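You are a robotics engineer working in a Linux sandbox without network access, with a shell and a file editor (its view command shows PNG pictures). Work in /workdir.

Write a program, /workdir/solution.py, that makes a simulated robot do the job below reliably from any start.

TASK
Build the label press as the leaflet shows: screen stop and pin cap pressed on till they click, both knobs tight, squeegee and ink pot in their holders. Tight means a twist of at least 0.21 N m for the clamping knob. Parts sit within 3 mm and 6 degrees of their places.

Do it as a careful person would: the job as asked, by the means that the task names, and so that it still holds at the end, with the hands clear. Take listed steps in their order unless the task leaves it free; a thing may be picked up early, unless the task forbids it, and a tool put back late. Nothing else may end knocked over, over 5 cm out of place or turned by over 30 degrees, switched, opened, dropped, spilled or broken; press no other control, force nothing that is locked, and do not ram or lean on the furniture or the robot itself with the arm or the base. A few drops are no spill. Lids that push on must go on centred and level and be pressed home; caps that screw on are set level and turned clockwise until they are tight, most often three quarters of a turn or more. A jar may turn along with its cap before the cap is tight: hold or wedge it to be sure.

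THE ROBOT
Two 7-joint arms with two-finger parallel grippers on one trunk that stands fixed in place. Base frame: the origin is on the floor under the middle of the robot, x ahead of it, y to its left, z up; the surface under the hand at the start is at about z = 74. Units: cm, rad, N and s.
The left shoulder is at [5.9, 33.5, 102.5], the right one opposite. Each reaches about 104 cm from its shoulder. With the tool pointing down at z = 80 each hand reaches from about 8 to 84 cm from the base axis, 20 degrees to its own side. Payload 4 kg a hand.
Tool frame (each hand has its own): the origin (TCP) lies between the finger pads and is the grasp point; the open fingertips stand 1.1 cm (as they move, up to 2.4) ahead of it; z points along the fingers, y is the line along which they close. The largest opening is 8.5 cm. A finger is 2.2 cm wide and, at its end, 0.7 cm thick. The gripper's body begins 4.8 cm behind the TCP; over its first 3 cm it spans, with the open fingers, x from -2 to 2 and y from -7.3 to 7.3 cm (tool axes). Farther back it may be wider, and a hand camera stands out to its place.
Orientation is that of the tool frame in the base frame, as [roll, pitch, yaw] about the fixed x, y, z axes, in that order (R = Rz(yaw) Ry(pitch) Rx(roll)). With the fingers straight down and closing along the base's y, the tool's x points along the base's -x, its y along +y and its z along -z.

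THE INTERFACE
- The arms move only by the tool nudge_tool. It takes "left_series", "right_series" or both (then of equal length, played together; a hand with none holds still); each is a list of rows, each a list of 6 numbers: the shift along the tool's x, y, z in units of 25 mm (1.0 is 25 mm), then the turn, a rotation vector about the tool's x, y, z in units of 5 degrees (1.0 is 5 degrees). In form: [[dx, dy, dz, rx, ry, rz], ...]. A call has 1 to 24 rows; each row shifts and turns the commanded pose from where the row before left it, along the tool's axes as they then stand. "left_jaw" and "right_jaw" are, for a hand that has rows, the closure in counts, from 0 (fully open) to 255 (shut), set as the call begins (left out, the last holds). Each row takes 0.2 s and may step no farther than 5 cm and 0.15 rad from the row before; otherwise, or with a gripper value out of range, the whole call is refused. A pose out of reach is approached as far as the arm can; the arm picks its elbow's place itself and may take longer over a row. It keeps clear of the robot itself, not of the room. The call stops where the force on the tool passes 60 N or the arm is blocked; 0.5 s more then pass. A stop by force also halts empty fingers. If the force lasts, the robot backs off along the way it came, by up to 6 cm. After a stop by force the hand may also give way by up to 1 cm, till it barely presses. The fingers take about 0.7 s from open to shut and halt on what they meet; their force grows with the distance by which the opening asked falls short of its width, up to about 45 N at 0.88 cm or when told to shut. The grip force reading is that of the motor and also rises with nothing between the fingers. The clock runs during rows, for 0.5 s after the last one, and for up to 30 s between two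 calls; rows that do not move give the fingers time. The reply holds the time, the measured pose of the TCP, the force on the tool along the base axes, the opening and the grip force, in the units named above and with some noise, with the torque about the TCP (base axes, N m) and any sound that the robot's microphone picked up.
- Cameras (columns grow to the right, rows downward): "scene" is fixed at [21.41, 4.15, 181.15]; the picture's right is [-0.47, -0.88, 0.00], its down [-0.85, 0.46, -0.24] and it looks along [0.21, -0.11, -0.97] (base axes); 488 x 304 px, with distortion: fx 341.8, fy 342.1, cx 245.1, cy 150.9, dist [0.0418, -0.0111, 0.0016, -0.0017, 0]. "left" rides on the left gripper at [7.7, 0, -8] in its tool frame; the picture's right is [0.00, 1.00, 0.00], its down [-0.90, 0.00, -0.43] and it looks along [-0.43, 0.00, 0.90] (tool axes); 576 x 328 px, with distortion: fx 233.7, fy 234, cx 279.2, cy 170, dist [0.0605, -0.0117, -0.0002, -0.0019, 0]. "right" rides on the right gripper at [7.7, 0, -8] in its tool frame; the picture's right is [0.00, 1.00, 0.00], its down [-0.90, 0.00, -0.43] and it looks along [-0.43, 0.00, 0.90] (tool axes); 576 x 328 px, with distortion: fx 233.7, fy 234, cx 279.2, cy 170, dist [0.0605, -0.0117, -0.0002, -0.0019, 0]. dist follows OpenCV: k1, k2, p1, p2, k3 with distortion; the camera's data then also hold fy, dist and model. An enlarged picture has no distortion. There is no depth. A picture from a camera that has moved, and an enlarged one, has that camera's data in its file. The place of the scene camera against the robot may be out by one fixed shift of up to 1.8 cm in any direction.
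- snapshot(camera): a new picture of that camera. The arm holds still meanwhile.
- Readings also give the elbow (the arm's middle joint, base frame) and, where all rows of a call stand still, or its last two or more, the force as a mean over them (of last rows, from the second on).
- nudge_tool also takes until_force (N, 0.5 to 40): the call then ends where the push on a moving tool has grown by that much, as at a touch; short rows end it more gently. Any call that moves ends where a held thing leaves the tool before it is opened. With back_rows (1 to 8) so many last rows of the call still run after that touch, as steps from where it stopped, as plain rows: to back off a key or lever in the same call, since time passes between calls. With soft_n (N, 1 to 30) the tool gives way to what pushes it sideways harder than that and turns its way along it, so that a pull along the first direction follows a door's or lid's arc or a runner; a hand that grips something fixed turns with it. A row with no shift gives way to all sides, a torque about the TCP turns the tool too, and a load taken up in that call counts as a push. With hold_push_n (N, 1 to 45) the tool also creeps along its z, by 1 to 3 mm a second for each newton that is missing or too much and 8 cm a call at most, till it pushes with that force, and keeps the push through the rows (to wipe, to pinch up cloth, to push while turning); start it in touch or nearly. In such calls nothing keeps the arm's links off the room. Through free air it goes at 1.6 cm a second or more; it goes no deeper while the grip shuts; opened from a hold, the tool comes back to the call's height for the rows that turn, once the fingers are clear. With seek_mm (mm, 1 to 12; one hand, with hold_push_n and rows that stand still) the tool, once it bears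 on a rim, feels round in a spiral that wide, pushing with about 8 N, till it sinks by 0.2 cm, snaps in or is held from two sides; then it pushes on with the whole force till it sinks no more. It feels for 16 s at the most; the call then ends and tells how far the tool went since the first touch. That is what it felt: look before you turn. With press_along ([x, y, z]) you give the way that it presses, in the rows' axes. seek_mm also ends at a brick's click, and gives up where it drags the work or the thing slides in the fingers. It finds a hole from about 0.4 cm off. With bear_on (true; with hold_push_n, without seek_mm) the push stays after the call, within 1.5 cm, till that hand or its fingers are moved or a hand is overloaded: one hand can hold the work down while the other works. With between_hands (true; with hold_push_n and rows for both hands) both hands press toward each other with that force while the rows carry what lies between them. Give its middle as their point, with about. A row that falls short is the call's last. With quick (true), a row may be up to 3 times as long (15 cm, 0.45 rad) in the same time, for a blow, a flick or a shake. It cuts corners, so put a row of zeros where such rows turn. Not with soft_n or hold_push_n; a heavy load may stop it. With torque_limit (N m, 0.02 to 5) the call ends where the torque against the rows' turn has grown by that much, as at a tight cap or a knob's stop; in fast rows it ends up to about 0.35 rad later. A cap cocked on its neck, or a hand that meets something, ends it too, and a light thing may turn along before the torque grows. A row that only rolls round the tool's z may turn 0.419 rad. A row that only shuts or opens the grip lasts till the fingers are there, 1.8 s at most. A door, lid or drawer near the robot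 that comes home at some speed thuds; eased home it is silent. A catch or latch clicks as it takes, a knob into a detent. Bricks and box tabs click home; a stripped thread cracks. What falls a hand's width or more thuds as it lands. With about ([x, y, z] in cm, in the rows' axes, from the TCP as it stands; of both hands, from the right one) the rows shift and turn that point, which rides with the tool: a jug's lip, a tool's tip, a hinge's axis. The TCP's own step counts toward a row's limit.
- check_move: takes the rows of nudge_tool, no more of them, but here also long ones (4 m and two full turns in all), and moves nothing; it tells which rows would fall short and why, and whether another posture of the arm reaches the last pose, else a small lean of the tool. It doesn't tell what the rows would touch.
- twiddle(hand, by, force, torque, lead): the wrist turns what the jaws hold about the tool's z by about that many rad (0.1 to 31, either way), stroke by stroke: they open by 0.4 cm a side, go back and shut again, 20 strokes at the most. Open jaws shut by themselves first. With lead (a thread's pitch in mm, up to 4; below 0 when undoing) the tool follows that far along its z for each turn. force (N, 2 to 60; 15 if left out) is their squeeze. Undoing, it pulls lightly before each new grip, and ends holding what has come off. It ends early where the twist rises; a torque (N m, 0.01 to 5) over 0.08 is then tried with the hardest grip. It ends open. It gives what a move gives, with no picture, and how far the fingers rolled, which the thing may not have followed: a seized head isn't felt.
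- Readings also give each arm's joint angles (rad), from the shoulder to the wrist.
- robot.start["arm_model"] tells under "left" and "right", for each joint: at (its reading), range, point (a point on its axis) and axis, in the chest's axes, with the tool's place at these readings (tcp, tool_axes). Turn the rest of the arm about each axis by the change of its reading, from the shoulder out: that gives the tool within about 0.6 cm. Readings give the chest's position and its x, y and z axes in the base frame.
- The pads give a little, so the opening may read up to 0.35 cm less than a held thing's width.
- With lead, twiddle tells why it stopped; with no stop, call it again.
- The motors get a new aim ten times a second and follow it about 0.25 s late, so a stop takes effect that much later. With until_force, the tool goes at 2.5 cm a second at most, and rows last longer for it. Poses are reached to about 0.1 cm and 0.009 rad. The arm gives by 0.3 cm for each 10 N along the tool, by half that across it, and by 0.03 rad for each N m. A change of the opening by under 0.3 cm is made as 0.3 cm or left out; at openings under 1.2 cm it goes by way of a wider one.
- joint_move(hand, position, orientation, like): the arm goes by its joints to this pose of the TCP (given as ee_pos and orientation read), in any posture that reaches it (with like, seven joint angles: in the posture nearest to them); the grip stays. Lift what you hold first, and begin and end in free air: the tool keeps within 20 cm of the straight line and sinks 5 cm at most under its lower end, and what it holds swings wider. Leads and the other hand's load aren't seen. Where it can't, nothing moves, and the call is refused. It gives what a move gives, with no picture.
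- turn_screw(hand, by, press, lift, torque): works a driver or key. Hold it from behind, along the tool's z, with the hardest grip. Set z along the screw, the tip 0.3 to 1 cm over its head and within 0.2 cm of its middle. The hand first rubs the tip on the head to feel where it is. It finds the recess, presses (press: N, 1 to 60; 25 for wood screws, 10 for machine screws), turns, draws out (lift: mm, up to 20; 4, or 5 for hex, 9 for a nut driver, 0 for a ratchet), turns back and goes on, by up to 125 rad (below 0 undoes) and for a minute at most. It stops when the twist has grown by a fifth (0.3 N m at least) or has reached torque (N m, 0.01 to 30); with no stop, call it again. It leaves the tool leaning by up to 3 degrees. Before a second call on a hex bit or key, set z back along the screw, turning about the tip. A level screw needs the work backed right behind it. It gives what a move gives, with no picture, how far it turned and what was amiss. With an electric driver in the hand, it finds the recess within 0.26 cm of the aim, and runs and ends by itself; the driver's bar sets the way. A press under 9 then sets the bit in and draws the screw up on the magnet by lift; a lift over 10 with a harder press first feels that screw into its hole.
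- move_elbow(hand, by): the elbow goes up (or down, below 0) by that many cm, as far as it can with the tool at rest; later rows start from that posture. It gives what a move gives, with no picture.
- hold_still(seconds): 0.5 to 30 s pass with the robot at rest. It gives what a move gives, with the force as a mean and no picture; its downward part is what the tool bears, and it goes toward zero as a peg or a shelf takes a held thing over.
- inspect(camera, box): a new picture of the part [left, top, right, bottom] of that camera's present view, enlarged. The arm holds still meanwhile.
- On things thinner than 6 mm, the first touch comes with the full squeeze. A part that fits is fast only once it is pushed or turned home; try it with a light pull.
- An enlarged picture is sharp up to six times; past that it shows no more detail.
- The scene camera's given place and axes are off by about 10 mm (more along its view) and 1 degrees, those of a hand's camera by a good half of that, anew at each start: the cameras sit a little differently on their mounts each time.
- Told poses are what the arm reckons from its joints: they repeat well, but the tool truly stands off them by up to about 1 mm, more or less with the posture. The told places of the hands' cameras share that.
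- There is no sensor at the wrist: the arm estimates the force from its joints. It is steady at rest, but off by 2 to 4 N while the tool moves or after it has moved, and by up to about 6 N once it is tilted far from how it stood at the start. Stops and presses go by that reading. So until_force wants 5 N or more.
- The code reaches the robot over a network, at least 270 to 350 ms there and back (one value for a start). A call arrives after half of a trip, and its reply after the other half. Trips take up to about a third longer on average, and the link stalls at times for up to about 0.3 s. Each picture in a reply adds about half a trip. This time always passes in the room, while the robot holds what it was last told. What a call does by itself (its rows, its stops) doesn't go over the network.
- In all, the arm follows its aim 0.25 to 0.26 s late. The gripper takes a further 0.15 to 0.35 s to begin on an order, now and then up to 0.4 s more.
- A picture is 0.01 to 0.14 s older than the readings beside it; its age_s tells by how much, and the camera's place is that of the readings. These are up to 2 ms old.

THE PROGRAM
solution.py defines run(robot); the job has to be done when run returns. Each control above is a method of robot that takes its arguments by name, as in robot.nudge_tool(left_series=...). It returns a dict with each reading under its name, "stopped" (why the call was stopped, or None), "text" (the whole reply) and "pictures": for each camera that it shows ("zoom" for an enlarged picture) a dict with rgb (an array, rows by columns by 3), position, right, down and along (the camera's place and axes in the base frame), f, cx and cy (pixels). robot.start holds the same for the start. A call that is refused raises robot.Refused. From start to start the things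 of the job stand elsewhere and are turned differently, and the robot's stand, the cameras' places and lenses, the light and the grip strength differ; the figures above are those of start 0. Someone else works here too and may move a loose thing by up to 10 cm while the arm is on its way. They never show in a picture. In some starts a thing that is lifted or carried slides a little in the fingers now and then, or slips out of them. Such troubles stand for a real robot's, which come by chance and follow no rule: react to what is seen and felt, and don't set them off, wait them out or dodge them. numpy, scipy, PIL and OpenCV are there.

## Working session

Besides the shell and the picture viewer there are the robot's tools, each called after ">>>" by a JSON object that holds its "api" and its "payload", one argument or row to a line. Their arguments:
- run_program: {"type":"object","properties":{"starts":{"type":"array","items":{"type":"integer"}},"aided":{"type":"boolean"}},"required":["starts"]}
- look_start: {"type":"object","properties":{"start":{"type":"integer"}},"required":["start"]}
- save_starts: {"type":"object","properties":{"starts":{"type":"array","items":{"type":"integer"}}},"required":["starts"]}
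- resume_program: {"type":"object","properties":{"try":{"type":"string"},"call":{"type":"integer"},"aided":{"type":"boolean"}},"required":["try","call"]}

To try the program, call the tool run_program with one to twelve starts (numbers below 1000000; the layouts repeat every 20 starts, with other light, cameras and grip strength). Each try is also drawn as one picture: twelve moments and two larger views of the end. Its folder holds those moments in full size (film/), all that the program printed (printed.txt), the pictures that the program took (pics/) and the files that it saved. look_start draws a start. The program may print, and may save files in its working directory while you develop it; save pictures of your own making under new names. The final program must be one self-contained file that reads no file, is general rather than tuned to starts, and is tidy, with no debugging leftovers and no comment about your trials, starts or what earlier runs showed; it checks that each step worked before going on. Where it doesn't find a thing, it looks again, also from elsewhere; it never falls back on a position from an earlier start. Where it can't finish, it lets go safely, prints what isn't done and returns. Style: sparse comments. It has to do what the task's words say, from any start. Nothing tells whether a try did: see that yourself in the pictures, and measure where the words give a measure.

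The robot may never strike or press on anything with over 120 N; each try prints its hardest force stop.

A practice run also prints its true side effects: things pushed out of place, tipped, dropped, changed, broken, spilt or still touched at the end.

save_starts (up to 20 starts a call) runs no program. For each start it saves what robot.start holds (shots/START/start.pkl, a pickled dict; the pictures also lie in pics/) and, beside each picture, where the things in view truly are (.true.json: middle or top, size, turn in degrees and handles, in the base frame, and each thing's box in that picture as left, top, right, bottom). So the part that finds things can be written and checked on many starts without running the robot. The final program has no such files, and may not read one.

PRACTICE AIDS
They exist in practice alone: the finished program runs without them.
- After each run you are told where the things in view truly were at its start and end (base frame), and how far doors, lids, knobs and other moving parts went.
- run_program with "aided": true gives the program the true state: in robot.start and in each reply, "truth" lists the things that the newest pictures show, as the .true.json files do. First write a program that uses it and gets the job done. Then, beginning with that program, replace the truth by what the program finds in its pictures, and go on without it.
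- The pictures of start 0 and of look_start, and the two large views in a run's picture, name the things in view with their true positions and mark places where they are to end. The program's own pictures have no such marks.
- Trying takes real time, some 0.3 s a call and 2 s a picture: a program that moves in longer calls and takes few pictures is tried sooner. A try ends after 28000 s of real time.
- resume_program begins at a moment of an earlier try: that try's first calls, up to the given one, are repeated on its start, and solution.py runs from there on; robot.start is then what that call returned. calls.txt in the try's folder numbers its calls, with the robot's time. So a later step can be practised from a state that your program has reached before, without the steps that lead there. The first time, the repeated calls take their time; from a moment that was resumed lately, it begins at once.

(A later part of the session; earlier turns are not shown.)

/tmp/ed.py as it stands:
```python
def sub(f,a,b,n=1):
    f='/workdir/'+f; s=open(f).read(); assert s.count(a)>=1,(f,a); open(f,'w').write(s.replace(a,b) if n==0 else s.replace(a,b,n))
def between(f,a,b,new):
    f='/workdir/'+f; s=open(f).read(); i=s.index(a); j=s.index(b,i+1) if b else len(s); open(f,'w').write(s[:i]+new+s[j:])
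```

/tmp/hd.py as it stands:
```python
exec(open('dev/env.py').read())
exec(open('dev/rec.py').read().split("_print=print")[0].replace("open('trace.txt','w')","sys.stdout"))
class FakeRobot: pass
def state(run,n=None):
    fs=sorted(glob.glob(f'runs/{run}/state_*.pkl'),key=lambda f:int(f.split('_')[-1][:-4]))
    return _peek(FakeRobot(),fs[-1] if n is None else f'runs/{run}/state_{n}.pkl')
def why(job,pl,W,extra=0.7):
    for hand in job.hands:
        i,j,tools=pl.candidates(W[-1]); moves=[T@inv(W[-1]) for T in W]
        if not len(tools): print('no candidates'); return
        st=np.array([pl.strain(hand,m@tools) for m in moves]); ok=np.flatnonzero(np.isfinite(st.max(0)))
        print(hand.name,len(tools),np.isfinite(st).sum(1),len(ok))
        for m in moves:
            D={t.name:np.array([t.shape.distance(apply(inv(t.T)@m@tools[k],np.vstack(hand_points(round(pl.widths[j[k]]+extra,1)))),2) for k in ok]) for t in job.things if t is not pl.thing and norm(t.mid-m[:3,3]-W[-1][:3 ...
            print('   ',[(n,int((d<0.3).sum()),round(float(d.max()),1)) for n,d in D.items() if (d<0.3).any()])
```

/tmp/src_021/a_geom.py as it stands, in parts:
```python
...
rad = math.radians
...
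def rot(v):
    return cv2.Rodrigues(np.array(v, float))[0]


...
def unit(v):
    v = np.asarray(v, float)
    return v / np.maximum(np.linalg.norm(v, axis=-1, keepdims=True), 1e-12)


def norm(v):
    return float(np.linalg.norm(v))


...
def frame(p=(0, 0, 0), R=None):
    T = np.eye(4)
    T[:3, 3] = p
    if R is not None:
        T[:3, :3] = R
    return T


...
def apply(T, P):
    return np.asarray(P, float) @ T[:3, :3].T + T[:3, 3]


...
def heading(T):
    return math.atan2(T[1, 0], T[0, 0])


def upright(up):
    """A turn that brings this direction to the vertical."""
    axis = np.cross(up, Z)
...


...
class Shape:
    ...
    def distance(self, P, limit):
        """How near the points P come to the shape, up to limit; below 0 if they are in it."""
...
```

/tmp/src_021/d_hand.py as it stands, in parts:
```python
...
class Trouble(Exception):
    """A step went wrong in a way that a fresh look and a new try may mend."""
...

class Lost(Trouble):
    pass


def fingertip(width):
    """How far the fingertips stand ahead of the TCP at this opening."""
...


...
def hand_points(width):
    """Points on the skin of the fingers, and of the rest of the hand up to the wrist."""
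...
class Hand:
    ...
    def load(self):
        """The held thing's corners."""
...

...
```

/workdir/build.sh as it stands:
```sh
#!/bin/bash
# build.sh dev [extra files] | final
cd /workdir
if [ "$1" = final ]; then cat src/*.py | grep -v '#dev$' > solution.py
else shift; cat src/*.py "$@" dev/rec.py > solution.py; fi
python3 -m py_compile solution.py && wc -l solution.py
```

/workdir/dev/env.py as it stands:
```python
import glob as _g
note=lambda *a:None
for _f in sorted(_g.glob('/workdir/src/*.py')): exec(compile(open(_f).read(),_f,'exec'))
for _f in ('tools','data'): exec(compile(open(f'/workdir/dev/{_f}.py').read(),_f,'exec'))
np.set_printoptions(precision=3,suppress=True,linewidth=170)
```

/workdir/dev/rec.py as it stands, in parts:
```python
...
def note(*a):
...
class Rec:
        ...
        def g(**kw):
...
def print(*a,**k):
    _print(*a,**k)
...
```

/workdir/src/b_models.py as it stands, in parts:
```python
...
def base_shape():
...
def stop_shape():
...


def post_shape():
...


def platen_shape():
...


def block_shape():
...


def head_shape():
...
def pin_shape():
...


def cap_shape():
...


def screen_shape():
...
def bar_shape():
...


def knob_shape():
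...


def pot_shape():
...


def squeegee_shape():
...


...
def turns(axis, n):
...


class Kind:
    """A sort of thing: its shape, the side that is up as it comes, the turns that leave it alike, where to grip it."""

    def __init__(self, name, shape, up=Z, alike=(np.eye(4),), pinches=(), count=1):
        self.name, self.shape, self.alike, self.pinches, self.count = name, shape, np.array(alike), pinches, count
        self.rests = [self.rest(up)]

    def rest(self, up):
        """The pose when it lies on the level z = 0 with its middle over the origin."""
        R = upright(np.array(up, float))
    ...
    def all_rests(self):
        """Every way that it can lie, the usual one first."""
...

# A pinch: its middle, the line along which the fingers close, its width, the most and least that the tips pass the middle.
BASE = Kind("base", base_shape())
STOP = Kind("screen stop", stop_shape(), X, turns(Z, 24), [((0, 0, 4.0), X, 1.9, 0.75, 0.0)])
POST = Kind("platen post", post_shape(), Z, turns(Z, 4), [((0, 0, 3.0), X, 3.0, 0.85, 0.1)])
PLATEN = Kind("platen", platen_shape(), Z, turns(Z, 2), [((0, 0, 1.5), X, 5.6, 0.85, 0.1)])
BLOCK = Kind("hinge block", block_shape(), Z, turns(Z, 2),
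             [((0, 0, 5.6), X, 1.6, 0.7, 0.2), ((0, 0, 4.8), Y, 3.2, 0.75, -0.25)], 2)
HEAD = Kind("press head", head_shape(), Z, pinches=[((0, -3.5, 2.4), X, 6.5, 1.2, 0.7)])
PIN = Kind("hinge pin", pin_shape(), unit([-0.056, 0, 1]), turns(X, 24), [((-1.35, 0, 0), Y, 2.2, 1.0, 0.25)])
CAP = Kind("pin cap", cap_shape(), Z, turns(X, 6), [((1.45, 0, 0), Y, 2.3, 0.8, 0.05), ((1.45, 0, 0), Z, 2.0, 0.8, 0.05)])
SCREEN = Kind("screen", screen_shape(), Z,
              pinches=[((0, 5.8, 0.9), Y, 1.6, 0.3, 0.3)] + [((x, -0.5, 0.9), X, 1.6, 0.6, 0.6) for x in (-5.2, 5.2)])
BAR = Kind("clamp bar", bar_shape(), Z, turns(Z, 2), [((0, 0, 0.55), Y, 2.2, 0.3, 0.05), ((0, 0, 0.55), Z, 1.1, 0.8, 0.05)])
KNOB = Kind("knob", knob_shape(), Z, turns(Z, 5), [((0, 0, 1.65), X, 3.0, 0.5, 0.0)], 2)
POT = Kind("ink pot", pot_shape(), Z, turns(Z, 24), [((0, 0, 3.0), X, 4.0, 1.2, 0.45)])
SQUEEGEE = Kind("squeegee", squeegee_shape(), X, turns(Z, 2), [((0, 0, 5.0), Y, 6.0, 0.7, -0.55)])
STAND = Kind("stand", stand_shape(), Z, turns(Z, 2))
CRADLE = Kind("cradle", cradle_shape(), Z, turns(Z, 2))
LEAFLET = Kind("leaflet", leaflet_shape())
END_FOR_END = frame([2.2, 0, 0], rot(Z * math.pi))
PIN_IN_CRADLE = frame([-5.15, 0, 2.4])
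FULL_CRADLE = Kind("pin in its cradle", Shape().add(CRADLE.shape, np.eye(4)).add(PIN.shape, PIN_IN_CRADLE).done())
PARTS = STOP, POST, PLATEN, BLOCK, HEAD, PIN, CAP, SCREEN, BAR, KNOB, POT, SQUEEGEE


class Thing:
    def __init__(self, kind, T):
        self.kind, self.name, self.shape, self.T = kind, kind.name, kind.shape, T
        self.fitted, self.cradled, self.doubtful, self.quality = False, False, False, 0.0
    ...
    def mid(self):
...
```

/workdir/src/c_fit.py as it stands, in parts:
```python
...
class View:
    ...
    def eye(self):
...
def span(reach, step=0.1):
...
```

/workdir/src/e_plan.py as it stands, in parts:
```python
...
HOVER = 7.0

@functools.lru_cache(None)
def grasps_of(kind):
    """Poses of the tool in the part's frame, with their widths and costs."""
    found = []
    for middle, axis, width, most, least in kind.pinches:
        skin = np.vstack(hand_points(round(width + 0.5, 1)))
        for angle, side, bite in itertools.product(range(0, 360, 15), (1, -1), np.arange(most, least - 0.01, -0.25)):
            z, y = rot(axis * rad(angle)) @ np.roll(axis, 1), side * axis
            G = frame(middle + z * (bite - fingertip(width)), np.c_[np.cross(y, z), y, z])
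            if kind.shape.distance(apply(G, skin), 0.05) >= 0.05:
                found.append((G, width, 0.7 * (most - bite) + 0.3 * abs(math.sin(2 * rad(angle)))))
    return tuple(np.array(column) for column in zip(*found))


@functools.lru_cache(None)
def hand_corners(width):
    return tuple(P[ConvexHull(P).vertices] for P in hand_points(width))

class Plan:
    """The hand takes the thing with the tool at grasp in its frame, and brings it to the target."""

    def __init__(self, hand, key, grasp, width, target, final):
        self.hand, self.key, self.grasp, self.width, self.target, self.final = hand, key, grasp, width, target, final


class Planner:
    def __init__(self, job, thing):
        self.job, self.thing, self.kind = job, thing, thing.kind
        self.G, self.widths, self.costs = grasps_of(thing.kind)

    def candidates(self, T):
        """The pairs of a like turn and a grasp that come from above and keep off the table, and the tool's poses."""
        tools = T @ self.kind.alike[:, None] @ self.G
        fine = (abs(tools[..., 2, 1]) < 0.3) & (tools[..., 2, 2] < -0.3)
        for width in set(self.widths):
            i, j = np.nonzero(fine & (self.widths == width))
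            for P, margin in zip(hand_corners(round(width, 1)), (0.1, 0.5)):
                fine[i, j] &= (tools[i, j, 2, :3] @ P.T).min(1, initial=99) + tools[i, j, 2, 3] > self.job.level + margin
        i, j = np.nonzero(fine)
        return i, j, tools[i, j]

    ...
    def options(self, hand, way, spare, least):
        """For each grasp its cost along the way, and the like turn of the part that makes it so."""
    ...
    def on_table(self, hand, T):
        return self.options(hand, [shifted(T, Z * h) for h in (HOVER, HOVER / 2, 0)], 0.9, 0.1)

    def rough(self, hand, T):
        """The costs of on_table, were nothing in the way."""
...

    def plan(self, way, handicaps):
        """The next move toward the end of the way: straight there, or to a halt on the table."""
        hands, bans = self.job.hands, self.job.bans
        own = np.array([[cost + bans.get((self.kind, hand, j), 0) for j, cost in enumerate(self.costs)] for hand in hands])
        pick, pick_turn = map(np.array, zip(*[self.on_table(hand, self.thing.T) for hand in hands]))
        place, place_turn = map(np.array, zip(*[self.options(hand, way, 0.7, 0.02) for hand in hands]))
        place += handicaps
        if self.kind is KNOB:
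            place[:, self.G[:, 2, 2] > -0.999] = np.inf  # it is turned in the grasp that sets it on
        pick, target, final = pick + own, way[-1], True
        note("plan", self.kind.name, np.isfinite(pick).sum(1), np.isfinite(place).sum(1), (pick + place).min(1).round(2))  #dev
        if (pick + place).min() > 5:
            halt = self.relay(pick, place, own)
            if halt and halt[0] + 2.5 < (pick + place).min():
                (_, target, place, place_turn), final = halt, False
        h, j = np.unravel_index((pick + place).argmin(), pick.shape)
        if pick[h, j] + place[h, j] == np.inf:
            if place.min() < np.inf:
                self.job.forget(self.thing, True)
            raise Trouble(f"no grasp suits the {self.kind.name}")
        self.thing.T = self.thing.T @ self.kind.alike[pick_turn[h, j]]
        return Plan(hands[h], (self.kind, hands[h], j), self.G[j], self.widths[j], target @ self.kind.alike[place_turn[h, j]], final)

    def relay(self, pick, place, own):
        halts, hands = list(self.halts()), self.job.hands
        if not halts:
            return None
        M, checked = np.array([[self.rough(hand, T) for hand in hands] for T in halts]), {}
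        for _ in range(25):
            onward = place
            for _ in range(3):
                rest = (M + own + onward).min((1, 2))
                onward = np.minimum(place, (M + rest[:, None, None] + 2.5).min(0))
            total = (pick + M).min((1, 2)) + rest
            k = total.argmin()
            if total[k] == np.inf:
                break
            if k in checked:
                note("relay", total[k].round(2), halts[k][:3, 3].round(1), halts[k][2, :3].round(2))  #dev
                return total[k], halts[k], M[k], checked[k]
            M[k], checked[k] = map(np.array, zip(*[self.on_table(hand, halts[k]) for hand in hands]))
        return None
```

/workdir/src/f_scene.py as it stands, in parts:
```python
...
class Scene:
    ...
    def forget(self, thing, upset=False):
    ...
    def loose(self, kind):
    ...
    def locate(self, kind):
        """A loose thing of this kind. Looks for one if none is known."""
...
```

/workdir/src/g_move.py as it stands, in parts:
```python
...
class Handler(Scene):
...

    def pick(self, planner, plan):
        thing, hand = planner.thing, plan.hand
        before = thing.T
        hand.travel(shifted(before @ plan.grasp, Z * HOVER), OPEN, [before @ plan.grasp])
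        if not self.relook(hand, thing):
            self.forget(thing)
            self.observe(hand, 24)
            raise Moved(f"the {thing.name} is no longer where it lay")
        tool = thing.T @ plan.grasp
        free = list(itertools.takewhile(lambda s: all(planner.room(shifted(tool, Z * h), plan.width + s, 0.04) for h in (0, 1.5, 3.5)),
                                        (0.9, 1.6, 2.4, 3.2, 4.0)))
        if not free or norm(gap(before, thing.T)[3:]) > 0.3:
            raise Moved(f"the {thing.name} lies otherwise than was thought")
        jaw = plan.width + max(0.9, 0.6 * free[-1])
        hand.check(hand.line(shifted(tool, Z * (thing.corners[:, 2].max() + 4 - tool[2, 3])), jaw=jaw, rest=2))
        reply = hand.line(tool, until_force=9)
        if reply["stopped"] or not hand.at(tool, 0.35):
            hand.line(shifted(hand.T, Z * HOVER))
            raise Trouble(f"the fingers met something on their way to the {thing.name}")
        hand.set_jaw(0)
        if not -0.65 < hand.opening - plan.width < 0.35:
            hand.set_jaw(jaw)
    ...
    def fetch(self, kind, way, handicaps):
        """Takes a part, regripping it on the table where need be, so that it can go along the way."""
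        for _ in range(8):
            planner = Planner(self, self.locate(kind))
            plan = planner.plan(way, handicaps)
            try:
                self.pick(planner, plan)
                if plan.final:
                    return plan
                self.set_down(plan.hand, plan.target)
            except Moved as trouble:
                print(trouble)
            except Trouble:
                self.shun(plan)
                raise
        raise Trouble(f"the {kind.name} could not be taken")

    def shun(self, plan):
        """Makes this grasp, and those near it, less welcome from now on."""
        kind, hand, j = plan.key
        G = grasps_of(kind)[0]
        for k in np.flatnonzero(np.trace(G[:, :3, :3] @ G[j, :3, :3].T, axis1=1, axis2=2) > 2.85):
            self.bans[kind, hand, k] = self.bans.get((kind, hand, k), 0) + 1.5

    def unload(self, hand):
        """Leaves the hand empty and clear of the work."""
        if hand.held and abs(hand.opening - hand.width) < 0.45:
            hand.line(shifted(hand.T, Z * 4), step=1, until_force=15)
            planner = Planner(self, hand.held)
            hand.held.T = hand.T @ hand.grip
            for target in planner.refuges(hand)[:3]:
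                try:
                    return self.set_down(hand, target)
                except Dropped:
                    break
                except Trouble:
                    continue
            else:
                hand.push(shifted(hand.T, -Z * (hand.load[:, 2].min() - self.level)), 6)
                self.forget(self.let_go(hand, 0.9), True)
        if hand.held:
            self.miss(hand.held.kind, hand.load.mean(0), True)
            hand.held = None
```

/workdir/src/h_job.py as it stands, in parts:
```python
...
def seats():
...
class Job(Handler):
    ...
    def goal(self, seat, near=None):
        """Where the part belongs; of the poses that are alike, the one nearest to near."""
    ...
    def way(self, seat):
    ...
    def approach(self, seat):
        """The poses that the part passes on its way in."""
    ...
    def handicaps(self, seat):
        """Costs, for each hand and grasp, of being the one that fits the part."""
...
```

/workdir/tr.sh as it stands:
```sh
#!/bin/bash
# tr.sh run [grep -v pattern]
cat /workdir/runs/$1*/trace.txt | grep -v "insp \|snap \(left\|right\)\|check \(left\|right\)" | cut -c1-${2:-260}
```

```bash
cd /workdir && cp -r src /tmp/src_025 && cat > /tmp/p.py <<'EOF'
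exec(open('/tmp/ed.py').read())
f='src/b_models.py'
sub(f,'''    def __init__(self, name, shape, up=Z, alike=(np.eye(4),), pinches=(), count=1):
        self.name, self.shape, self.alike, self.pinches, self.count = name, shape, np.array(alike), pinches, count
''','''    def __init__(self, name, shape, up=Z, alike=(np.eye(4),), pinches=(), spares=(), count=1):
        self.name, self.shape, self.alike, self.count = name, shape, np.array(alike), count
        self.pinches, self.spares = pinches, spares
''')
between(f,'# A pinch: its middle','STAND = Kind','''# A pinch: its middle, the line along which the fingers close, its width, the most and least that the tips pass the middle.
# The second list holds spare pinches, which only serve to get a thing out of an awkward place.
BASE = Kind("base", base_shape())
STOP = Kind("screen stop", stop_shape(), X, turns(Z, 24), [((0, 0, 4.0), X, 1.9, 0.75, 0.0)],
            [((0, 0, 2.5), X, 1.9, 0.75, 0.0), ((0, 0, 2.66), Z, 5.2, 0.7, 0.2)])
POST = Kind("platen post", post_shape(), Z, turns(Z, 4), [((0, 0, 3.0), X, 3.0, 0.85, 0.1)],
            [((0, 0, 1.0), X, 3.0, 0.85, 0.1), ((0, 0, 2.0), Z, 4.0, 0.5, -0.5)])
PLATEN = Kind("platen", platen_shape(), Z, turns(Z, 2), [((0, 0, 1.5), X, 5.6, 0.85, 0.1)],
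              [((0, 3.0, 1.5), X, 5.6, 0.6, 0.1), ((0, 3.5, 1.5), Z, 1.0, 0.0, -1.0), ((0, 0, 0.5), Y, 3.8, 0.3, 0.3)])
BLOCK = Kind("hinge block", block_shape(), Z, turns(Z, 2), [((0, 0, 5.6), X, 1.6, 0.7, 0.2), ((0, 0, 4.8), Y, 3.2, 0.75, -0.25)],
             [((0, 0, z), axis, width, 0.5, 0.0) for z in (1.2, 3.2) for axis, width in ((X, 1.6), (Y, 3.2))], 2)
HEAD = Kind("press head", head_shape(), Z, [np.eye(4)], [((0, -3.5, 2.4), X, 6.5, 1.2, 0.7)],
            [((x, 0, 1.3), Z, 2.6, 0.8, 0.3) for x in (-3, 0, 3)] + [((0, -1.94, 0.9), Y, 6.5, 0.7, 0.45), ((0, -4, 0.4), Z, 0.8, 0.5, 0.0)])
PIN = Kind("hinge pin", pin_shape(), unit([-0.056, 0, 1]), turns(X, 24), [((-1.35, 0, 0), Y, 2.2, 1.0, 0.25)],
           [((x, 0, 0), Y, 0.8, 0.5, 0.25) for x in (2, 5, 8.5)])
CAP = Kind("pin cap", cap_shape(), Z, turns(X, 6), [((1.45, 0, 0), Y, 2.3, 0.8, 0.05), ((1.45, 0, 0), Z, 2.0, 0.8, 0.05)],
           [((1.1, 0, 0), X, 2.1, 0.8, 0.05), ((0.7, 0, 0), Y, 2.3, 0.8, 0.3), ((0.7, 0, 0), Z, 2.0, 0.8, 0.3)])
SCREEN = Kind("screen", screen_shape(), Z, [np.eye(4)],
              [((0, 5.8, 0.9), Y, 1.6, 0.3, 0.3)] + [((x, -0.5, 0.9), X, 1.6, 0.6, 0.6) for x in (-5.2, 5.2)],
              [((0, -9.2, 0.9), Y, 1.6, 0.6, 0.6)] + [((x, y, 0.9), X, 1.6, 0.6, 0.6) for x in (-5.2, 5.2) for y in (-5, 3)])
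BAR = Kind("clamp bar", bar_shape(), Z, turns(Z, 2), [((0, 0, 0.55), Y, 2.2, 0.3, 0.05), ((0, 0, 0.55), Z, 1.1, 0.8, 0.05)],
           [((3, 0, 0.55), Y, 2.2, 0.3, 0.05), ((3, 0, 0.55), Z, 1.1, 0.8, 0.05)])
KNOB = Kind("knob", knob_shape(), Z, turns(Z, 5), [((0, 0, 1.65), X, 3.0, 0.5, 0.0)], [((0, 0, 1.15), Z, 2.3, 0.6, 0.1)], 2)
POT = Kind("ink pot", pot_shape(), Z, turns(Z, 24), [((0, 0, 3.0), X, 4.0, 1.2, 0.45)],
           [((0, 0, 1.3), X, 3.8, 1.0, 0.5), ((0, 0, 2.0), Z, 4.0, 0.5, -0.25)])
SQUEEGEE = Kind("squeegee", squeegee_shape(), X, turns(Z, 2), [((0, 0, 5.0), Y, 6.0, 0.7, -0.55)],
                [((0, 0, 3.0), Y, 6.0, 0.6, 0.1), ((0, 0, 3.2), Z, 6.4, 0.6, 0.1), ((0, 0, 4.2), X, 1.7, 0.0, -1.0)])
''')
f='src/e_plan.py'
between(f,'@functools.lru_cache(None)\ndef grasps_of','@functools.lru_cache(None)\ndef hand_corners','''@functools.lru_cache(None)
def grasps_of(kind):
    """Poses of the tool in the part's frame, their widths and costs, and which of them are spares."""
    found = []
    for spare, pinches in enumerate((kind.pinches, kind.spares)):
        for middle, axis, width, most, least in pinches:
            skin = np.vstack(hand_points(round(width + 0.5, 1)))
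            for angle, side, bite in itertools.product(range(0, 360, 15), (1, -1), np.arange(most, least - 0.01, -0.25)):
                z, y = rot(axis * rad(angle)) @ np.roll(axis, 1), side * axis
                G = frame(middle + z * (bite - fingertip(width)), np.c_[np.cross(y, z), y, z])
                if kind.shape.distance(apply(G, skin), 0.05) >= 0.05:
                    found.append((G, width, 0.7 * (most - bite) + 0.3 * abs(math.sin(2 * rad(angle))) + spare, bool(spare)))
    return tuple(np.array(column) for column in zip(*found))


''')
between(f,'class Plan:','    def candidates','''class Plan:
    """The hand takes the thing with the tool at grasp in its frame, and brings it to the target."""

    def __init__(self, cost, planner, hand, j, turn, target, final):
        self.cost, self.planner, self.hand, self.turn, self.target, self.final = cost, planner, hand, turn, target, final
        self.key, self.grasp, self.width = (planner.kind, hand, j), planner.G[j], planner.widths[j]


class Planner:
    """A keen planner makes do with spare pinches, more slant and less room round the fingers."""

    def __init__(self, job, thing, keen=False):
        self.job, self.thing, self.kind, self.keen = job, thing, thing.kind, keen
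        self.G, self.widths, self.costs, self.spare = grasps_of(thing.kind)
        self.slant, self.play, self.margin = (0.6, 0.5, 0.05) if keen else (0.3, 0.9, 0.1)

''')
sub(f,"fine = (abs(tools[..., 2, 1]) < 0.3) & (tools[..., 2, 2] < -0.3)","fine = (abs(tools[..., 2, 1]) < self.slant) & (tools[..., 2, 2] < -0.3) & (self.keen | ~self.spare)")
sub(f,"for h in (HOVER, HOVER / 2, 0)], 0.9, 0.1)","for h in (HOVER, HOVER / 2, 0)], self.play, self.margin)")
between(f,'    def plan(self, way, handicaps):','    def relay(','''    def plan(self, way, handicaps):
        """The next move toward the end of the way: straight there, or to a halt on the table."""
        hands, bans = self.job.hands, self.job.bans
        own = np.array([[cost + bans.get((self.kind, hand, j), 0) for j, cost in enumerate(self.costs)] for hand in hands])
        pick, pick_turn = map(np.array, zip(*[self.on_table(hand, self.thing.T) for hand in hands]))
        place, place_turn = map(np.array, zip(*[Planner(self.job, self.thing).options(hand, way, 0.7, 0.02) for hand in hands]))
        place += handicaps
        if self.kind is KNOB:
            place[:, self.G[:, 2, 2] > -0.999] = np.inf  # it is turned in the grasp that sets it on
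        if place.min() == np.inf:
            raise Blocked(f"the fingers have no room to fit the {self.kind.name}")
        pick, target, final = pick + own + 2 * self.keen, way[-1], True
        cost = (pick + place).min()
        note("plan", self.kind.name, self.keen, np.isfinite(pick).sum(1), np.isfinite(place).sum(1), (pick + place).min(1).round(2))  #dev
        if cost > 5 and pick.min() < np.inf:
            halt = self.relay(pick, place, own)
            if halt and halt[0] + 2.5 < cost:
                (_, target, place, place_turn), cost, final = halt, halt[0] + 2.5, False
        h, j = np.unravel_index((pick + place).argmin(), pick.shape)
        return Plan(cost, self, hands[h], j, self.kind.alike[pick_turn[h, j]], target @ self.kind.alike[place_turn[h, j]], final)

''')
f='src/d_hand.py'
sub(f,'''class Lost(Trouble):
    pass
''','''class Blocked(Trouble):
    pass


class Lost(Trouble):
    pass
''')
f='src/g_move.py'
sub(f,'''    def pick(self, planner, plan):
        thing, hand = planner.thing, plan.hand
        before = thing.T
''','''    def pick(self, plan):
        planner, hand, thing = plan.planner, plan.hand, plan.planner.thing
        before = thing.T = thing.T @ plan.turn
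''')
sub(f,"(0.9, 1.6, 2.4, 3.2, 4.0)))","(planner.play, 1.6, 2.4, 3.2, 4.0)))")
sub(f,"jaw = plan.width + max(0.9, 0.6 * free[-1])","jaw = plan.width + max(planner.play, 0.6 * free[-1])")
sub(f,'''            planner = Planner(self, self.locate(kind))
            plan = planner.plan(way, handicaps)
            try:
                self.pick(planner, plan)
''','''            thing = self.locate(kind)
            plan = Planner(self, thing).plan(way, handicaps)
            if plan.cost > 7.5:
                plan = min(plan, Planner(self, thing, True).plan(way, handicaps), key=lambda plan: plan.cost)
            if plan.cost == np.inf:
                self.forget(thing, True)
                raise Trouble(f"no grasp suits the {kind.name}")
            try:
                self.pick(plan)
''')
between(f,'    def shun(self, plan):','    def unload(','''    def shun(self, plan):
        """Makes this hand, and most of all the grasps near this one, less welcome from now on."""
        kind, hand, j = plan.key
        G = grasps_of(kind)[0]
        for k, near in enumerate(np.trace(G[:, :3, :3] @ G[j, :3, :3].T, axis1=1, axis2=2) > 2.85):
            self.bans[kind, hand, k] = self.bans.get((kind, hand, k), 0) + (1.8 if near else 0.3)

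''')
EOF
python3 /tmp/p.py; ./build.sh dev; cat > /tmp/a.py <<'EOF'
exec(open('/tmp/hd.py').read())
import time
t=time.time()
for k in PARTS: g=grasps_of(k); print(k.name,(~g[3]).sum(),g[3].sum(),end='; ')
print(round(time.time()-t,1))
for r,kind in (('140',CAP),('147',CAP),('148',BAR),('142',PLATEN),('149',KNOB),('146',STOP)):
    r='025_start'+r
    tr=open(f'runs/{r}/trace.txt').read()
    ns=sorted(int(f.split('_')[-1][:-4]) for f in glob.glob('runs/'+r+'/state_*.pkl'))
    import re
    found=re.findall(r'(?:hunt) '+kind.name+r' \[([^\]]*)\] \[([^\]]*)\]',tr)
    j=state(r,ns[-1]); j.bans={}
    th=j.loose(kind)
    print(r,kind.name,[t.mid.round(1) for t in th],found[-2:])
    if th:
        seat=next(s for s in j.seats if s.kind is kind and not s.done)
        for keen in (False,True):
            t=time.time(); p=Planner(j,th[0],keen).plan(j.approach(seat),j.handicaps(seat)); print('   ',round(p.cost,2),p.hand.name,p.width,p.final,round(time.time()-t,1))
EOF
python3 /tmp/a.py
```

```text
2662 solution.py
screen stop 192 336; platen post 192 432; platen 172 272; hinge block 358 554; press head 62 406; hinge pin 176 216; pin cap 384 480; screen 14 30; clamp bar 288 252; knob 144 144; ink pot 192 336; squeegee 288 528; 0.6
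025_start140 pin cap [] [(' 67.86 -15.7 75.08', ' 0.01 -0.87 0.49'), (' 67.86 -15.7 75.09', ' 0.01 -0.87 0.49')]
025_start147 pin cap [] [(' 25.53 -23.05 75.06', '-1. 0.02 0.02'), (' 25.51 -23.04 75.08', '-1. 0.01 0.02')]
025_start148 clamp bar [] [(' 44.25 -26.03 81.43', ' 0. -1. 0.01'), (' 44.25 -26.02 81.47', '-0. 1. 0.')]
025_start142 platen [] [(' 66.92 -15.67 76.95', '-0.81 0.12 0.58'), (' 37.32 -88.08 74.44', '0.19 0. 0.98')]
025_start149 knob [array([ 21.6, -22.3,  75.3])] [(' 21.53 -22.25 75.18', '-0.96 0.21 0.18')]
plan knob False [26 0] [6 6] [inf inf]
relay 1.28 [39.9 8. 73.9] [0. 0. 1.]
    3.78 left 3.0 False 0.8
plan knob True [29 3] [6 6] [inf inf]
relay 3.28 [39.9 8. 73.9] [0. 0. 1.]
    5.78 left 3.0 False 1.1
025_start146 screen stop [array([ 16.6, -12.1,  76.4])] [(' 16.74 -12.68 76.76', ' 1. 0.08 -0.01'), (' 16.58 -12.14 76.41', '1. 0.01 0.01')]
plan screen stop False [80 48] [72 64] [1.13 inf]
    1.13 left 1.9 True 0.6
plan screen stop True [316 284] [72 64] [3.13 inf]
    3.13 left 1.9 True 1.5
```

```bash
cd /workdir && cat >> /tmp/hd.py <<'EOF'
def marked(run,kind,near=None):
    M=_pickle.load(open(f'runs/{run}/marks.pkl','rb'))
    for k in sorted(M,reverse=True):
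        for n,T,fit in M[k]['things']:
            if n==kind.name and not fit and (near is None or norm(apply(T,kind.shape.mid)[:2]-near)<3): return T
EOF
cat > /tmp/a.py <<'EOF'
exec(open('/tmp/hd.py').read())
import time,re
for r,kind,near in (('140',CAP,(67.8,-15.7)),('147',CAP,(25.5,-23)),('148',BAR,(44.2,-26)),('142',PLATEN,(66.9,-15.6))):
    r='025_start'+r
    j=state(r); j.bans={}
    T=marked(r,kind,near)
    if T is None: print(r,'none'); continue
    th=Thing(kind,T); j.things.append(th)
    print(r,kind.name,th.mid.round(1),T[2,:3].round(2))
    seat=next(s for s in j.seats if s.kind is kind and not s.done)
    for keen in (False,True):
        try:
            t=time.time(); p=Planner(j,th,keen).plan(j.approach(seat),j.handicaps(seat)); print('   ',round(p.cost,2),p.hand.name,p.width,p.final,round(time.time()-t,1))
        except Trouble as e: print(e)
EOF
python3 /tmp/a.py; for r in 140 147 148 142; do grep -n "found\|^hunt" runs/025_start$r/trace.txt | tail -2; done
```

```text
025_start140 none
025_start147 none
025_start148 none
025_start142 none
618:hunt pin cap [ 67.86 -15.7 75.09] [ 0.01 -0.87 0.49] 0.73 0.62
621:found pin cap [ 67.86 -15.7 75.09] -87 [-0.01 0.87 0.49] 0.0
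744:hunt pin cap [ 25.51 -23.04 75.08] [-1. 0.01 0.02] 0.53 0.52
749:found pin cap [ 25.51 -23.04 75.08] 116 [-1. 0.01 0.02] 0.0
784:hunt clamp bar [ 44.25 -26.02 81.47] [-0. 1. 0.] 0.5 0.65
785:found clamp bar [ 44.25 -26.02 81.47] -95 [-0. 1. 0.] 0.0
1331:found knob [ 44.71 -63.66 75.06] 10 [-0. 0. 1.] 1.3
1337:found knob [ 47.52 -48.63 75.06] 29 [-0. 0. 1.] 1.17
```

```bash
cd /workdir && cat >> /tmp/hd.py <<'EOF'
def posed(kind,mid,yaw,up):
    up=unit(up); R=upright(up); R=rot(Z*(rad(yaw)-heading(frame(R=R))))@R
    return frame(np.array(mid)-R@kind.shape.mid,R)
EOF
grep -n "found platen \[" runs/025_start142/trace.txt | tail -3; cat > /tmp/a.py <<'EOF'
exec(open('/tmp/hd.py').read())
import time,re
for r,kind,a in (('140',CAP,([67.86,-15.7,75.09],-87,[-0.01,0.87,0.49])),('147',CAP,([25.51,-23.04,75.08],116,[-1,0.01,0.02])),('148',BAR,([44.25,-26.02,81.47],-95,[0,1,0]))):
    r='025_start'+r
    j=state(r); j.bans={}
    T=posed(kind,*a)
    th=Thing(kind,T); j.things.append(th)
    print(r,kind.name,th.mid.round(1),T[2,:3].round(2))
    seat=next(s for s in j.seats if s.kind is kind and not s.done)
    for keen in (False,True):
        try:
            t=time.time(); p=Planner(j,th,keen).plan(j.approach(seat),j.handicaps(seat)); print('   ',round(p.cost,2),p.hand.name,p.width,p.final,round(time.time()-t,1))
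        except Trouble as e: print(e)
EOF
python3 /tmp/a.py; ./tr.sh 025_start142 190 | grep -v "^ #\|^register\|^line up\|^short\|^regard\|^examine\|^head\|^TRUE\|^ File\|^ [a-z~]" | awk '/DROP platen/{f=1} f' | head -30
```

```text
534:found platen [ 35.31 -88.34 74.35] -90 [0.49 0.01 0.87] 0.0
863:found platen [ 37.23 -88.32 74.37] -90 [0.49 0. 0.87] 0.0
1169:found platen [ 37.32 -88.08 74.44] -90 [0.19 0. 0.98] 0.0
025_start140 pin cap [ 67.9 -15.7  75.1] [-0.01  0.87  0.49]
plan pin cap False [0 0] [ 0 96] [inf inf]
    inf left 2.3 True 0.5
plan pin cap True [ 0 72] [ 0 96] [inf inf]
relay 3.69 [41.9 11. 74.9] [0. 0. 1.]
    6.19 right 2.1 False 1.7
025_start147 pin cap [ 25.5 -23.   75.1] [-1.    0.01  0.02]
plan pin cap False [36 24] [ 0 96] [inf inf]
    inf left 2.3 True 0.9
plan pin cap True [132 102] [ 0 96] [inf inf]
relay 5.73 [49.9 1. 74.9] [0. 0. 1.]
    8.23 left 2.3 False 2.0
025_start148 clamp bar [ 44.2 -26.   81.5] [0. 1. 0.]
plan clamp bar False [0 0] [2 2] [inf inf]
    inf left 2.2 True 0.3
plan clamp bar True [ 0 22] [2 2] [inf inf]
    inf left 2.2 True 1.2
DROP platen [ 62.4 -15.4 84.8]
PRINT the platen slipped out of the fingers
CHECKPOINT 219
hint [ 62.3 -15.3 84.8]
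places (([ 65.3, -18.9, 75.7]), 0.35) (([ 65.3, -11.7, 75.1]), 0.19)
hunt platen [ 66.37 -15.54 77.05] [-0.84 -0.01 -0.55] 0.39 0.13
hunt platen [ 66.31 -15.49 77.22] [-0.86 -0.04 -0.51] 0.33 0.09
hint [ 65.2 -15.2 74.9]
found knob [ 65.93 -15.84 75.06] -3 [-0. 0. 1.] 0.99
gone knob
found knob [ 47.56 -48.77 75.06] 28 [ 0. -0. 1.] 1.4
gone knob
hint [ 65.5 -15.2 74.9]
hint [ 47.5 -48.9 75.1]
hint [ 64.7 -15.9 74.9]
hint [ 65.3 -15.1 74.9]
places
places (([73.4, 36.2, 83.5]), 0.17)
hunt platen [86.86 40.34 86.69] [0.57 0.04 0.82] 0.2 0.37
places (([24.2, -2.8, 82.3]), 0.49) (([22.4, -3.4, 78.1]), 0.41) (([ 9.8, 30.2, 84.7]), 0.36)
hunt platen [ 20.17 -14.76 75.15] [0.63 0.04 0.77] 0.3 -0.14
hunt platen [ 20.32 -14.16 74.73] [0.04 0.08 1. ] 0.22 -0.21
hunt platen [10.85 37.76 77.79] [-0.96 0.24 0.15] 0.18 0.01
places (([ 65. , -18.6, 75.1]), 0.21)
hunt platen [ 66.36 -15.65 78.04] [-0.89 0.03 -0.45] 0.16 0.32
places (([ 35.6, -76.4, 85.3]), 0.34) (([ 53.6, -76.4, 85.3]), 0.27) (([ 50. , -76.4, 85.3]), 0.26)
hunt platen [ 35.31 -88.34 74.35] [0.49 0.01 0.87] 0.33 0.6
found platen [ 35.31 -88.34 74.35] -90 [0.49 0.01 0.87] 0.0
plan platen [0 0] [40 40] [inf inf]
PRINT no grasp suits the platen
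```

```bash
cd /workdir && cat > /tmp/p.py <<'EOF'
exec(open('/tmp/ed.py').read())
f='src/b_models.py'
sub(f,'''class Kind:
''','''def either_way_up(alike, height):
    return alike + [frame((0, 0, height), rot(X * math.pi)) @ T for T in alike]


class Kind:
''')
sub(f,'post_shape(), Z, turns(Z, 4), [((0, 0, 3.0), X, 3.0, 0.85, 0.1)],\n            [((0, 0, 1.0), X, 3.0, 0.85, 0.1), ((0, 0, 2.0), Z, 4.0, 0.5, -0.5)])','post_shape(), Z, either_way_up(turns(Z, 4), 4.0), [((0, 0, 3.0), X, 3.0, 0.85, 0.1)],\n            [((0, 0, 2.0), Z, 4.0, 0.5, -0.5)])')
sub(f,'bar_shape(), Z, turns(Z, 2), [((0, 0, 0.55), Y, 2.2, 0.3, 0.05), ((0, 0, 0.55), Z, 1.1, 0.8, 0.05)],','bar_shape(), Z, either_way_up(turns(Z, 2), 1.1),\n           [((0, 0, 0.55), Y, 2.2, 0.3, 0.05), ((0, 0, 0.55), Z, 1.1, 0.8, 0.05)],')
EOF
python3 /tmp/p.py; ./build.sh dev; cat > /tmp/a.py <<'EOF'
exec(open('/tmp/hd.py').read())
import time,re
j=state('025_start148'); j.bans={}
def nn(*a): pass
note=nn
for kind in PARTS:
    j=state('025_start148'); j.bans={}
    k0=next(k for k,s in enumerate(j.seats) if s.kind is kind)
    if k0<8:
        for s in j.seats[k0:]:
            if s.thing in j.things: j.things.remove(s.thing)
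            s.thing=None
    if kind is KNOB: j.seats[9].thing=Thing(BAR,j.goal(j.seats[9])); j.things.append(j.seats[9].thing)
    seat=j.seats[k0]
    for rest in kind.all_rests:
        out=[]
        for yaw in (0.3,2.4,4.5):
            th=Thing(kind,frame([45,5,j.level],rot(Z*yaw))@rest); keep=j.things; j.things=[t for t in keep if t.fitted or t is j.base or t.kind is LEAFLET]+[th]
            c=[Planner(j,th,False).plan(j.approach(seat),j.handicaps(seat)).cost]
            if c[0]>7.5: c.append(Planner(j,th,True).plan(j.approach(seat),j.handicaps(seat)).cost)
            out.append(np.round(c,1).tolist()); j.things=keep
        print(kind.name,rest[2,:3].round(1),out,flush=True)
EOF
python3 /tmp/a.py
```

```text
2667 solution.py
screen stop [1. 0. 0.] [[1.4], [1.4], [1.4]]
screen stop [ 0.  0. -1.] [[5.4], [5.4], [5.4]]
screen stop [0. 0. 1.] [[0.0], [0.0], [0.0]]
platen post [0. 0. 1.] [[0.0], [0.0], [0.0]]
platen post [1. 0. 0.] [[1.2], [1.1], [1.2]]
platen [0. 0. 1.] [[0.0], [0.0], [0.0]]
platen [ 0.  0. -1.] [[inf, inf], [inf, inf], [inf, inf]]
platen [-1.  0.  0.] [[inf, 7.6], [inf, 7.6], [inf, 7.6]]
platen [ 0. -1.  0.] [[1.3], [1.0], [1.3]]
platen [ 0.5 -0.9  0. ] [[inf, 5.1], [inf, 5.1], [inf, 5.0]]
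platen [0.5 0.9 0. ] [[inf, 5.0], [inf, 6.1], [inf, 5.0]]
hinge block [0. 0. 1.] [[0.0], [0.0], [0.0]]
hinge block [1. 0. 0.] [[1.7], [1.6], [1.7]]
hinge block [ 0.  -0.1 -1. ] [[6.3], [6.1], [6.2]]
hinge block [-0.   0.5 -0.9] [[8.8, 9.9], [8.8, 9.9], [8.8, 9.7]]
press head [0. 0. 1.] [[0.0], [0.1], [0.0]]
press head [ 0.  -0.2 -1. ] [[inf, 14.5], [inf, 14.5], [inf, 14.5]]
press head [ 0.  -1.  -0.3] [[1.8], [1.3], [3.9]]
press head [ 0.   0.9 -0.5] [[inf, 15.7], [inf, 15.7], [inf, 15.7]]
press head [-1.  0.  0.] [[inf, 9.1], [inf, 9.1], [inf, 9.1]]
press head [1. 0. 0.] [[inf, 9.1], [inf, 9.1], [inf, 9.1]]
hinge pin [-0.1  0.   1. ] [[0.0], [0.0], [0.0]]
hinge pin [1. 0. 0.] [[inf, 6.8], [inf, 6.8], [inf, 6.8]]
hinge pin [-1.  0.  0.] [[1.2], [1.2], [1.2]]
pin cap [0. 0. 1.] [[0.6], [0.6], [0.6]]
pin cap [1. 0. 0.] [[0.6], [0.6], [0.6]]
pin cap [-1.  0.  0.] [[inf, 7.6], [inf, 7.6], [inf, 7.6]]Traceback (most recent call last):
  File "/tmp/a.py", line 19, in <module>
    c=[Planner(j,th,False).plan(j.approach(seat),j.handicaps(seat)).cost]
       ~~~~~~~~~~~~~~~~~~~~~~~~^^^^^^^^^^^^^^^^^^^^^^^^^^^^^^^^^^^^
  File "/workdir/src/e_plan.py", line 116, in plan
    raise Blocked(f"the fingers have no room to fit the {self.kind.name}")
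Blocked: the fingers have no room to fit the screen
```

```bash
cd /workdir && cat > /tmp/p.py <<'EOF'
exec(open('/tmp/ed.py').read())
f='src/b_models.py'
sub(f,'[((0, 3.0, 1.5), X, 5.6, 0.6, 0.1), ((0, 3.5, 1.5), Z, 1.0, 0.0, -1.0), ((0, 0, 0.5), Y, 3.8, 0.3, 0.3)])',
 '[((0, y, 1.5), X, 5.6, 0.35, -0.65) for y in (0, 3)] + [((0, 3.5, 1.5), Z, 1.0, 0.0, -1.0), ((0, 0, 0.5), Y, 3.8, 0.3, 0.3)])')
f='src/e_plan.py'
sub(f,'''            skin = np.vstack(hand_points(round(width + 0.5, 1)))
''','''            skin = np.vstack(hand_points(round(width + 0.5, 1)))
            pads = [np.array([(x, y, fingertip(width) - 1.25 + z) for x in span(0.9, 0.3) for z in span(1, 0.25)])
                    for y in (width / 2 - 0.25, 0.25 - width / 2)]
''')
sub(f,'''                if kind.shape.distance(apply(G, skin), 0.05) >= 0.05:
''','''                holds = not spare or all(kind.shape.distance(apply(G, pad), 0) < 0 for pad in pads)
                if holds and kind.shape.distance(apply(G, skin), 0.05) >= 0.05:
''')
EOF
python3 /tmp/p.py; ./build.sh dev; cat > /tmp/a.py <<'EOF'
exec(open('/tmp/hd.py').read())
import time,re
def nn(*a): pass
note=nn
for k in PARTS: g=grasps_of(k); print(k.name,(~g[3]).sum(),g[3].sum(),end='; ')
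for kind in (PLATEN,HEAD,PIN,CAP,SCREEN,BAR,KNOB,POT,SQUEEGEE):
    j=state('025_start148'); j.bans={}
    k0=next(k for k,s in enumerate(j.seats) if s.kind is kind)
    for s in j.seats[k0:]:
        if s.thing in j.things: j.things.remove(s.thing)
        s.thing=None
    if kind is KNOB: j.seats[9].thing=Thing(BAR,j.goal(j.seats[9])); j.things.append(j.seats[9].thing)
    seat=j.seats[k0]
    for rest in kind.all_rests:
        out=[]
        for yaw in (0.3,2.4):
            th=Thing(kind,frame([45,5,j.level],rot(Z*yaw))@rest); keep=j.things; j.things=[t for t in keep if t.fitted or t is j.base or t.kind is LEAFLET]+[th]
            c=[Planner(j,th,False).plan(j.approach(seat),j.handicaps(seat)).cost]
            if c[0]>7.5: c.append(Planner(j,th,True).plan(j.approach(seat),j.handicaps(seat)).cost)
            out.append(np.round(c,1).tolist()); j.things=keep
        print(kind.name,rest[2,:3].round(1),out,flush=True)
EOF
python3 /tmp/a.py
```

```text
2670 solution.py
screen stop 192 336; platen post 192 240; platen 172 568; hinge block 358 554; press head 62 406; hinge pin 176 216; pin cap 384 480; screen 14 30; clamp bar 288 252; knob 144 144; ink pot 192 336; squeegee 288 528; platen [0. 0. 1.] [[0.0], [0.0]]
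platen [ 0.  0. -1.] [[inf, 8.1], [inf, 8.1]]
platen [-1.  0.  0.] [[inf, 7.6], [inf, 7.6]]
platen [ 0. -1.  0.] [[1.3], [1.0]]
platen [ 0.5 -0.9  0. ] [[inf, 5.1], [inf, 5.1]]
platen [0.5 0.9 0. ] [[inf, 5.0], [inf, 6.1]]
press head [0. 0. 1.] [[0.0], [0.1]]
press head [ 0.  -0.2 -1. ] [[inf, 14.5], [inf, 14.5]]
press head [ 0.  -1.  -0.3] [[1.8], [1.3]]
press head [ 0.   0.9 -0.5] [[inf, 15.7], [inf, 15.7]]
press head [-1.  0.  0.] [[inf, 9.1], [inf, 9.1]]
press head [1. 0. 0.] [[inf, 9.1], [inf, 9.1]]
hinge pin [-0.1  0.   1. ] [[0.0], [0.0]]
hinge pin [1. 0. 0.] [[inf, 6.8], [inf, 6.8]]
hinge pin [-1.  0.  0.] [[1.2], [1.2]]
pin cap [0. 0. 1.] [[0.6], [0.6]]
pin cap [1. 0. 0.] [[0.6], [0.6]]
pin cap [-1.  0.  0.] [[inf, 7.6], [inf, 7.6]]
screen [0. 0. 1.] [[0.0], [0.0]]
screen [ 0.  0. -1.] [[inf, inf], [inf, inf]]
screen [1. 0. 0.] [[inf, inf], [inf, inf]]
screen [-1.  0.  0.] [[inf, inf], [inf, inf]]
screen [0. 1. 0.] [[1.1], [1.1]]
clamp bar [0. 0. 1.] [[0.2], [0.2]]
clamp bar [0. 1. 0.] [[inf, inf], [inf, inf]]
clamp bar [1. 0. 0.] [[inf, inf], [inf, inf]]
knob [0. 0. 1.] [[0.0], [0.0]]
knob [ 0.  0. -1.] [[inf, inf], [inf, inf]]
knob [0.9 0.  0.5] [[4.3], [4.3]]
knob [ 0.3 -1.  -0. ] [[inf, 7.2], [inf, 7.2]]
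ink pot [0. 0. 1.] [[0.4], [0.4]]
ink pot [ 0.  0. -1.] [[inf, inf], [inf, inf]]
ink pot [1.  0.1 0. ] [[2.1], [1.4]]
squeegee [1. 0. 0.] [[1.6], [1.4]]
squeegee [ 0.  0. -1.] [[5.5], [5.4]]
squeegee [-0. -1. -0.] [[inf, 6.6], [inf, 6.5]]
squeegee [0. 0. 1.] [[0.0], [0.0]]
```

```bash
cd /workdir && cat > /tmp/p.py <<'EOF'
exec(open('/tmp/ed.py').read())
f='src/b_models.py'
sub(f,'[((0, y, 1.5), X, 5.6, 0.35, -0.65) for y in (0, 3)] + [((0, 3.5, 1.5), Z, 1.0, 0.0, -1.0), ((0, 0, 0.5), Y, 3.8, 0.3, 0.3)])',
 '[((0, 3.0, 1.5), X, 5.6, 0.35, -0.15), ((0, 3.5, 1.5), Z, 1.0, 0.0, -1.0), ((0, 0, 0.5), Y, 3.8, 0.3, 0.3)])')
sub(f,'[((1.1, 0, 0), X, 2.1, 0.8, 0.05), ((0.7, 0, 0), Y, 2.3, 0.8, 0.3), ((0.7, 0, 0), Z, 2.0, 0.8, 0.3)])','[((1.1, 0, 0), X, 2.1, 0.8, 0.05)])')
sub(f,'[((0, 0, 1.3), X, 3.8, 1.0, 0.5), ((0, 0, 2.0), Z, 4.0, 0.5, -0.25)])','[((0, 0, 1.8), X, 3.8, 0.75, 0.25), ((0, 0, 2.0), Z, 4.0, 0.5, -0.25)])')
f='src/e_plan.py'
sub(f,'''    found = []
    for spare, pinches in enumerate((kind.pinches, kind.spares)):
''','''    found, shallow = [], [(*pinch, least - 0.25, least - 0.75) for *pinch, _, least in kind.pinches]
    for spare, pinches in enumerate((kind.pinches, kind.spares + shallow)):
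''')
sub(f,"0.7 * (most - bite) + 0.3 * abs(math.sin(2 * rad(angle))) + spare,","0.7 * (most - bite) * (1 + spare) + 0.3 * abs(math.sin(2 * rad(angle))) + spare,")
EOF
python3 /tmp/p.py; ./build.sh dev; sed -i 's/for kind in (PLATEN,HEAD,PIN,CAP,SCREEN,BAR,KNOB,POT,SQUEEGEE)/for kind in (PLATEN,HEAD,CAP,BAR,KNOB,POT)/' /tmp/a.py; time python3 /tmp/a.py
```

```text
2670 solution.py
screen stop 192 464; platen post 192 384; platen 172 400; hinge block 358 826; press head 62 472; hinge pin 176 338; pin cap 384 408; screen 14 142; clamp bar 288 524; knob 144 192; ink pot 192 480; squeegee 288 610; platen [0. 0. 1.] [[0.0], [0.0]]
platen [ 0.  0. -1.] [[inf, 8.0], [inf, 8.0]]
platen [-1.  0.  0.] [[inf, 7.6], [inf, 7.6]]
platen [ 0. -1.  0.] [[1.3], [1.0]]
platen [ 0.5 -0.9  0. ] [[inf, 5.1], [inf, 5.1]]
platen [0.5 0.9 0. ] [[inf, 5.0], [inf, 6.1]]
press head [0. 0. 1.] [[0.0], [0.1]]
press head [ 0.  -0.2 -1. ] [[inf, 14.5], [inf, 14.5]]
press head [ 0.  -1.  -0.3] [[1.8], [1.3]]
press head [ 0.   0.9 -0.5] [[inf, 15.7], [inf, 15.7]]
press head [-1.  0.  0.] [[inf, 9.1], [inf, 9.1]]
press head [1. 0. 0.] [[inf, 9.1], [inf, 9.1]]
pin cap [0. 0. 1.] [[0.6], [0.6]]
pin cap [1. 0. 0.] [[0.6], [0.6]]
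pin cap [-1.  0.  0.] [[inf, 7.2], [inf, 7.2]]
clamp bar [0. 0. 1.] [[0.2], [0.2]]
clamp bar [0. 1. 0.] [[inf, 10.6], [inf, 10.6]]
clamp bar [1. 0. 0.] [[inf, 6.8], [inf, 6.8]]
knob [0. 0. 1.] [[0.0], [0.0]]
knob [ 0.  0. -1.] [[inf, inf], [inf, inf]]
knob [0.9 0.  0.5] [[4.3], [4.3]]
knob [ 0.3 -1.  -0. ] [[inf, 7.2], [inf, 7.2]]
ink pot [0. 0. 1.] [[0.4], [0.4]]
ink pot [ 0.  0. -1.] [[inf, inf], [inf, inf]]
ink pot [1.  0.1 0. ] [[2.1], [1.4]]
real	2m5.030s
user	2m4.669s
sys	0m0.325s
```

```bash
cd /workdir && sed -i 's/for y in (width \/ 2 - 0.25, 0.25 - width \/ 2)\]/for y in (width \/ 2 - 0.35, 0.35 - width \/ 2)]/' src/e_plan.py && ./build.sh dev && cat > /tmp/b.py <<'EOF'
exec(open('/tmp/hd.py').read())
for kind in (KNOB,POT):
    j=state('025_start148'); j.bans={}
    k0=next(k for k,s in enumerate(j.seats) if s.kind is kind)
    if kind is KNOB: j.seats[9].thing=Thing(BAR,j.goal(j.seats[9])); j.things.append(j.seats[9].thing)
    seat=j.seats[k0]
    th=Thing(kind,frame([45,5,j.level],rot(Z*0.3))@kind.all_rests[1]); j.things=[t for t in j.things if t.fitted or t is j.base or t.kind is LEAFLET]+[th]
    pl=Planner(j,th,True)
    pick=pl.on_table(j.left,th.T)[0]
    print(kind.name,np.isfinite(pick).sum(),sorted(set(np.round(np.degrees(np.arccos(pl.G[np.isfinite(pick),2,2]))))))
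    for rest in kind.all_rests:
        c=pl.rough(j.left,frame([45,5,j.level],rot(Z*0.3))@rest)
        print(rest[2,:3].round(2),np.isfinite(c).sum(),np.isfinite(c+pick).sum(),sorted(set(np.round(np.degrees(np.arccos(pl.G[np.isfinite(c),2,2]))))))
    print(pl.plan(j.approach(seat),j.handicaps(seat)).cost)
EOF
python3 /tmp/b.py | sed 's/np.float64//g'
```

```text
2670 solution.py
knob 36 [(0.0), (15.0), (30.0), (45.0)]
[0. 0. 1.] 74 0 [(120.0), (135.0), (150.0), (165.0), (180.0)]
[ 0.  0. -1.] 36 36 [(0.0), (15.0), (30.0), (45.0)]
[0.86 0.   0.51] 95 0 [(60.0), (75.0), (90.0), (105.0), (120.0), (135.0), (150.0), (165.0)]
[ 0.31 -0.95 -0.  ] 220 2 [(45.0), (60.0), (75.0), (90.0), (105.0), (120.0), (135.0)]
plan knob True [36 36] [6 6] [inf inf]
relay 10.89 [43.3 -1.1 75.2] [ 0.31 -0.95 -0. ]
13.394741447558706
ink pot 96 [(0.0), (15.0), (30.0), (45.0), (60.0)]
[0. 0. 1.] 160 0 [(120.0), (135.0), (150.0), (165.0), (180.0)]
[ 0.  0. -1.] 96 96 [(0.0), (15.0), (30.0), (45.0), (60.0)]
[0.99 0.1  0.03] 512 40 [(30.0), (45.0), (60.0), (75.0), (90.0), (105.0), (120.0), (135.0), (150.0)]
plan ink pot True [96 96] [ 8 64] [inf inf]
inf
```

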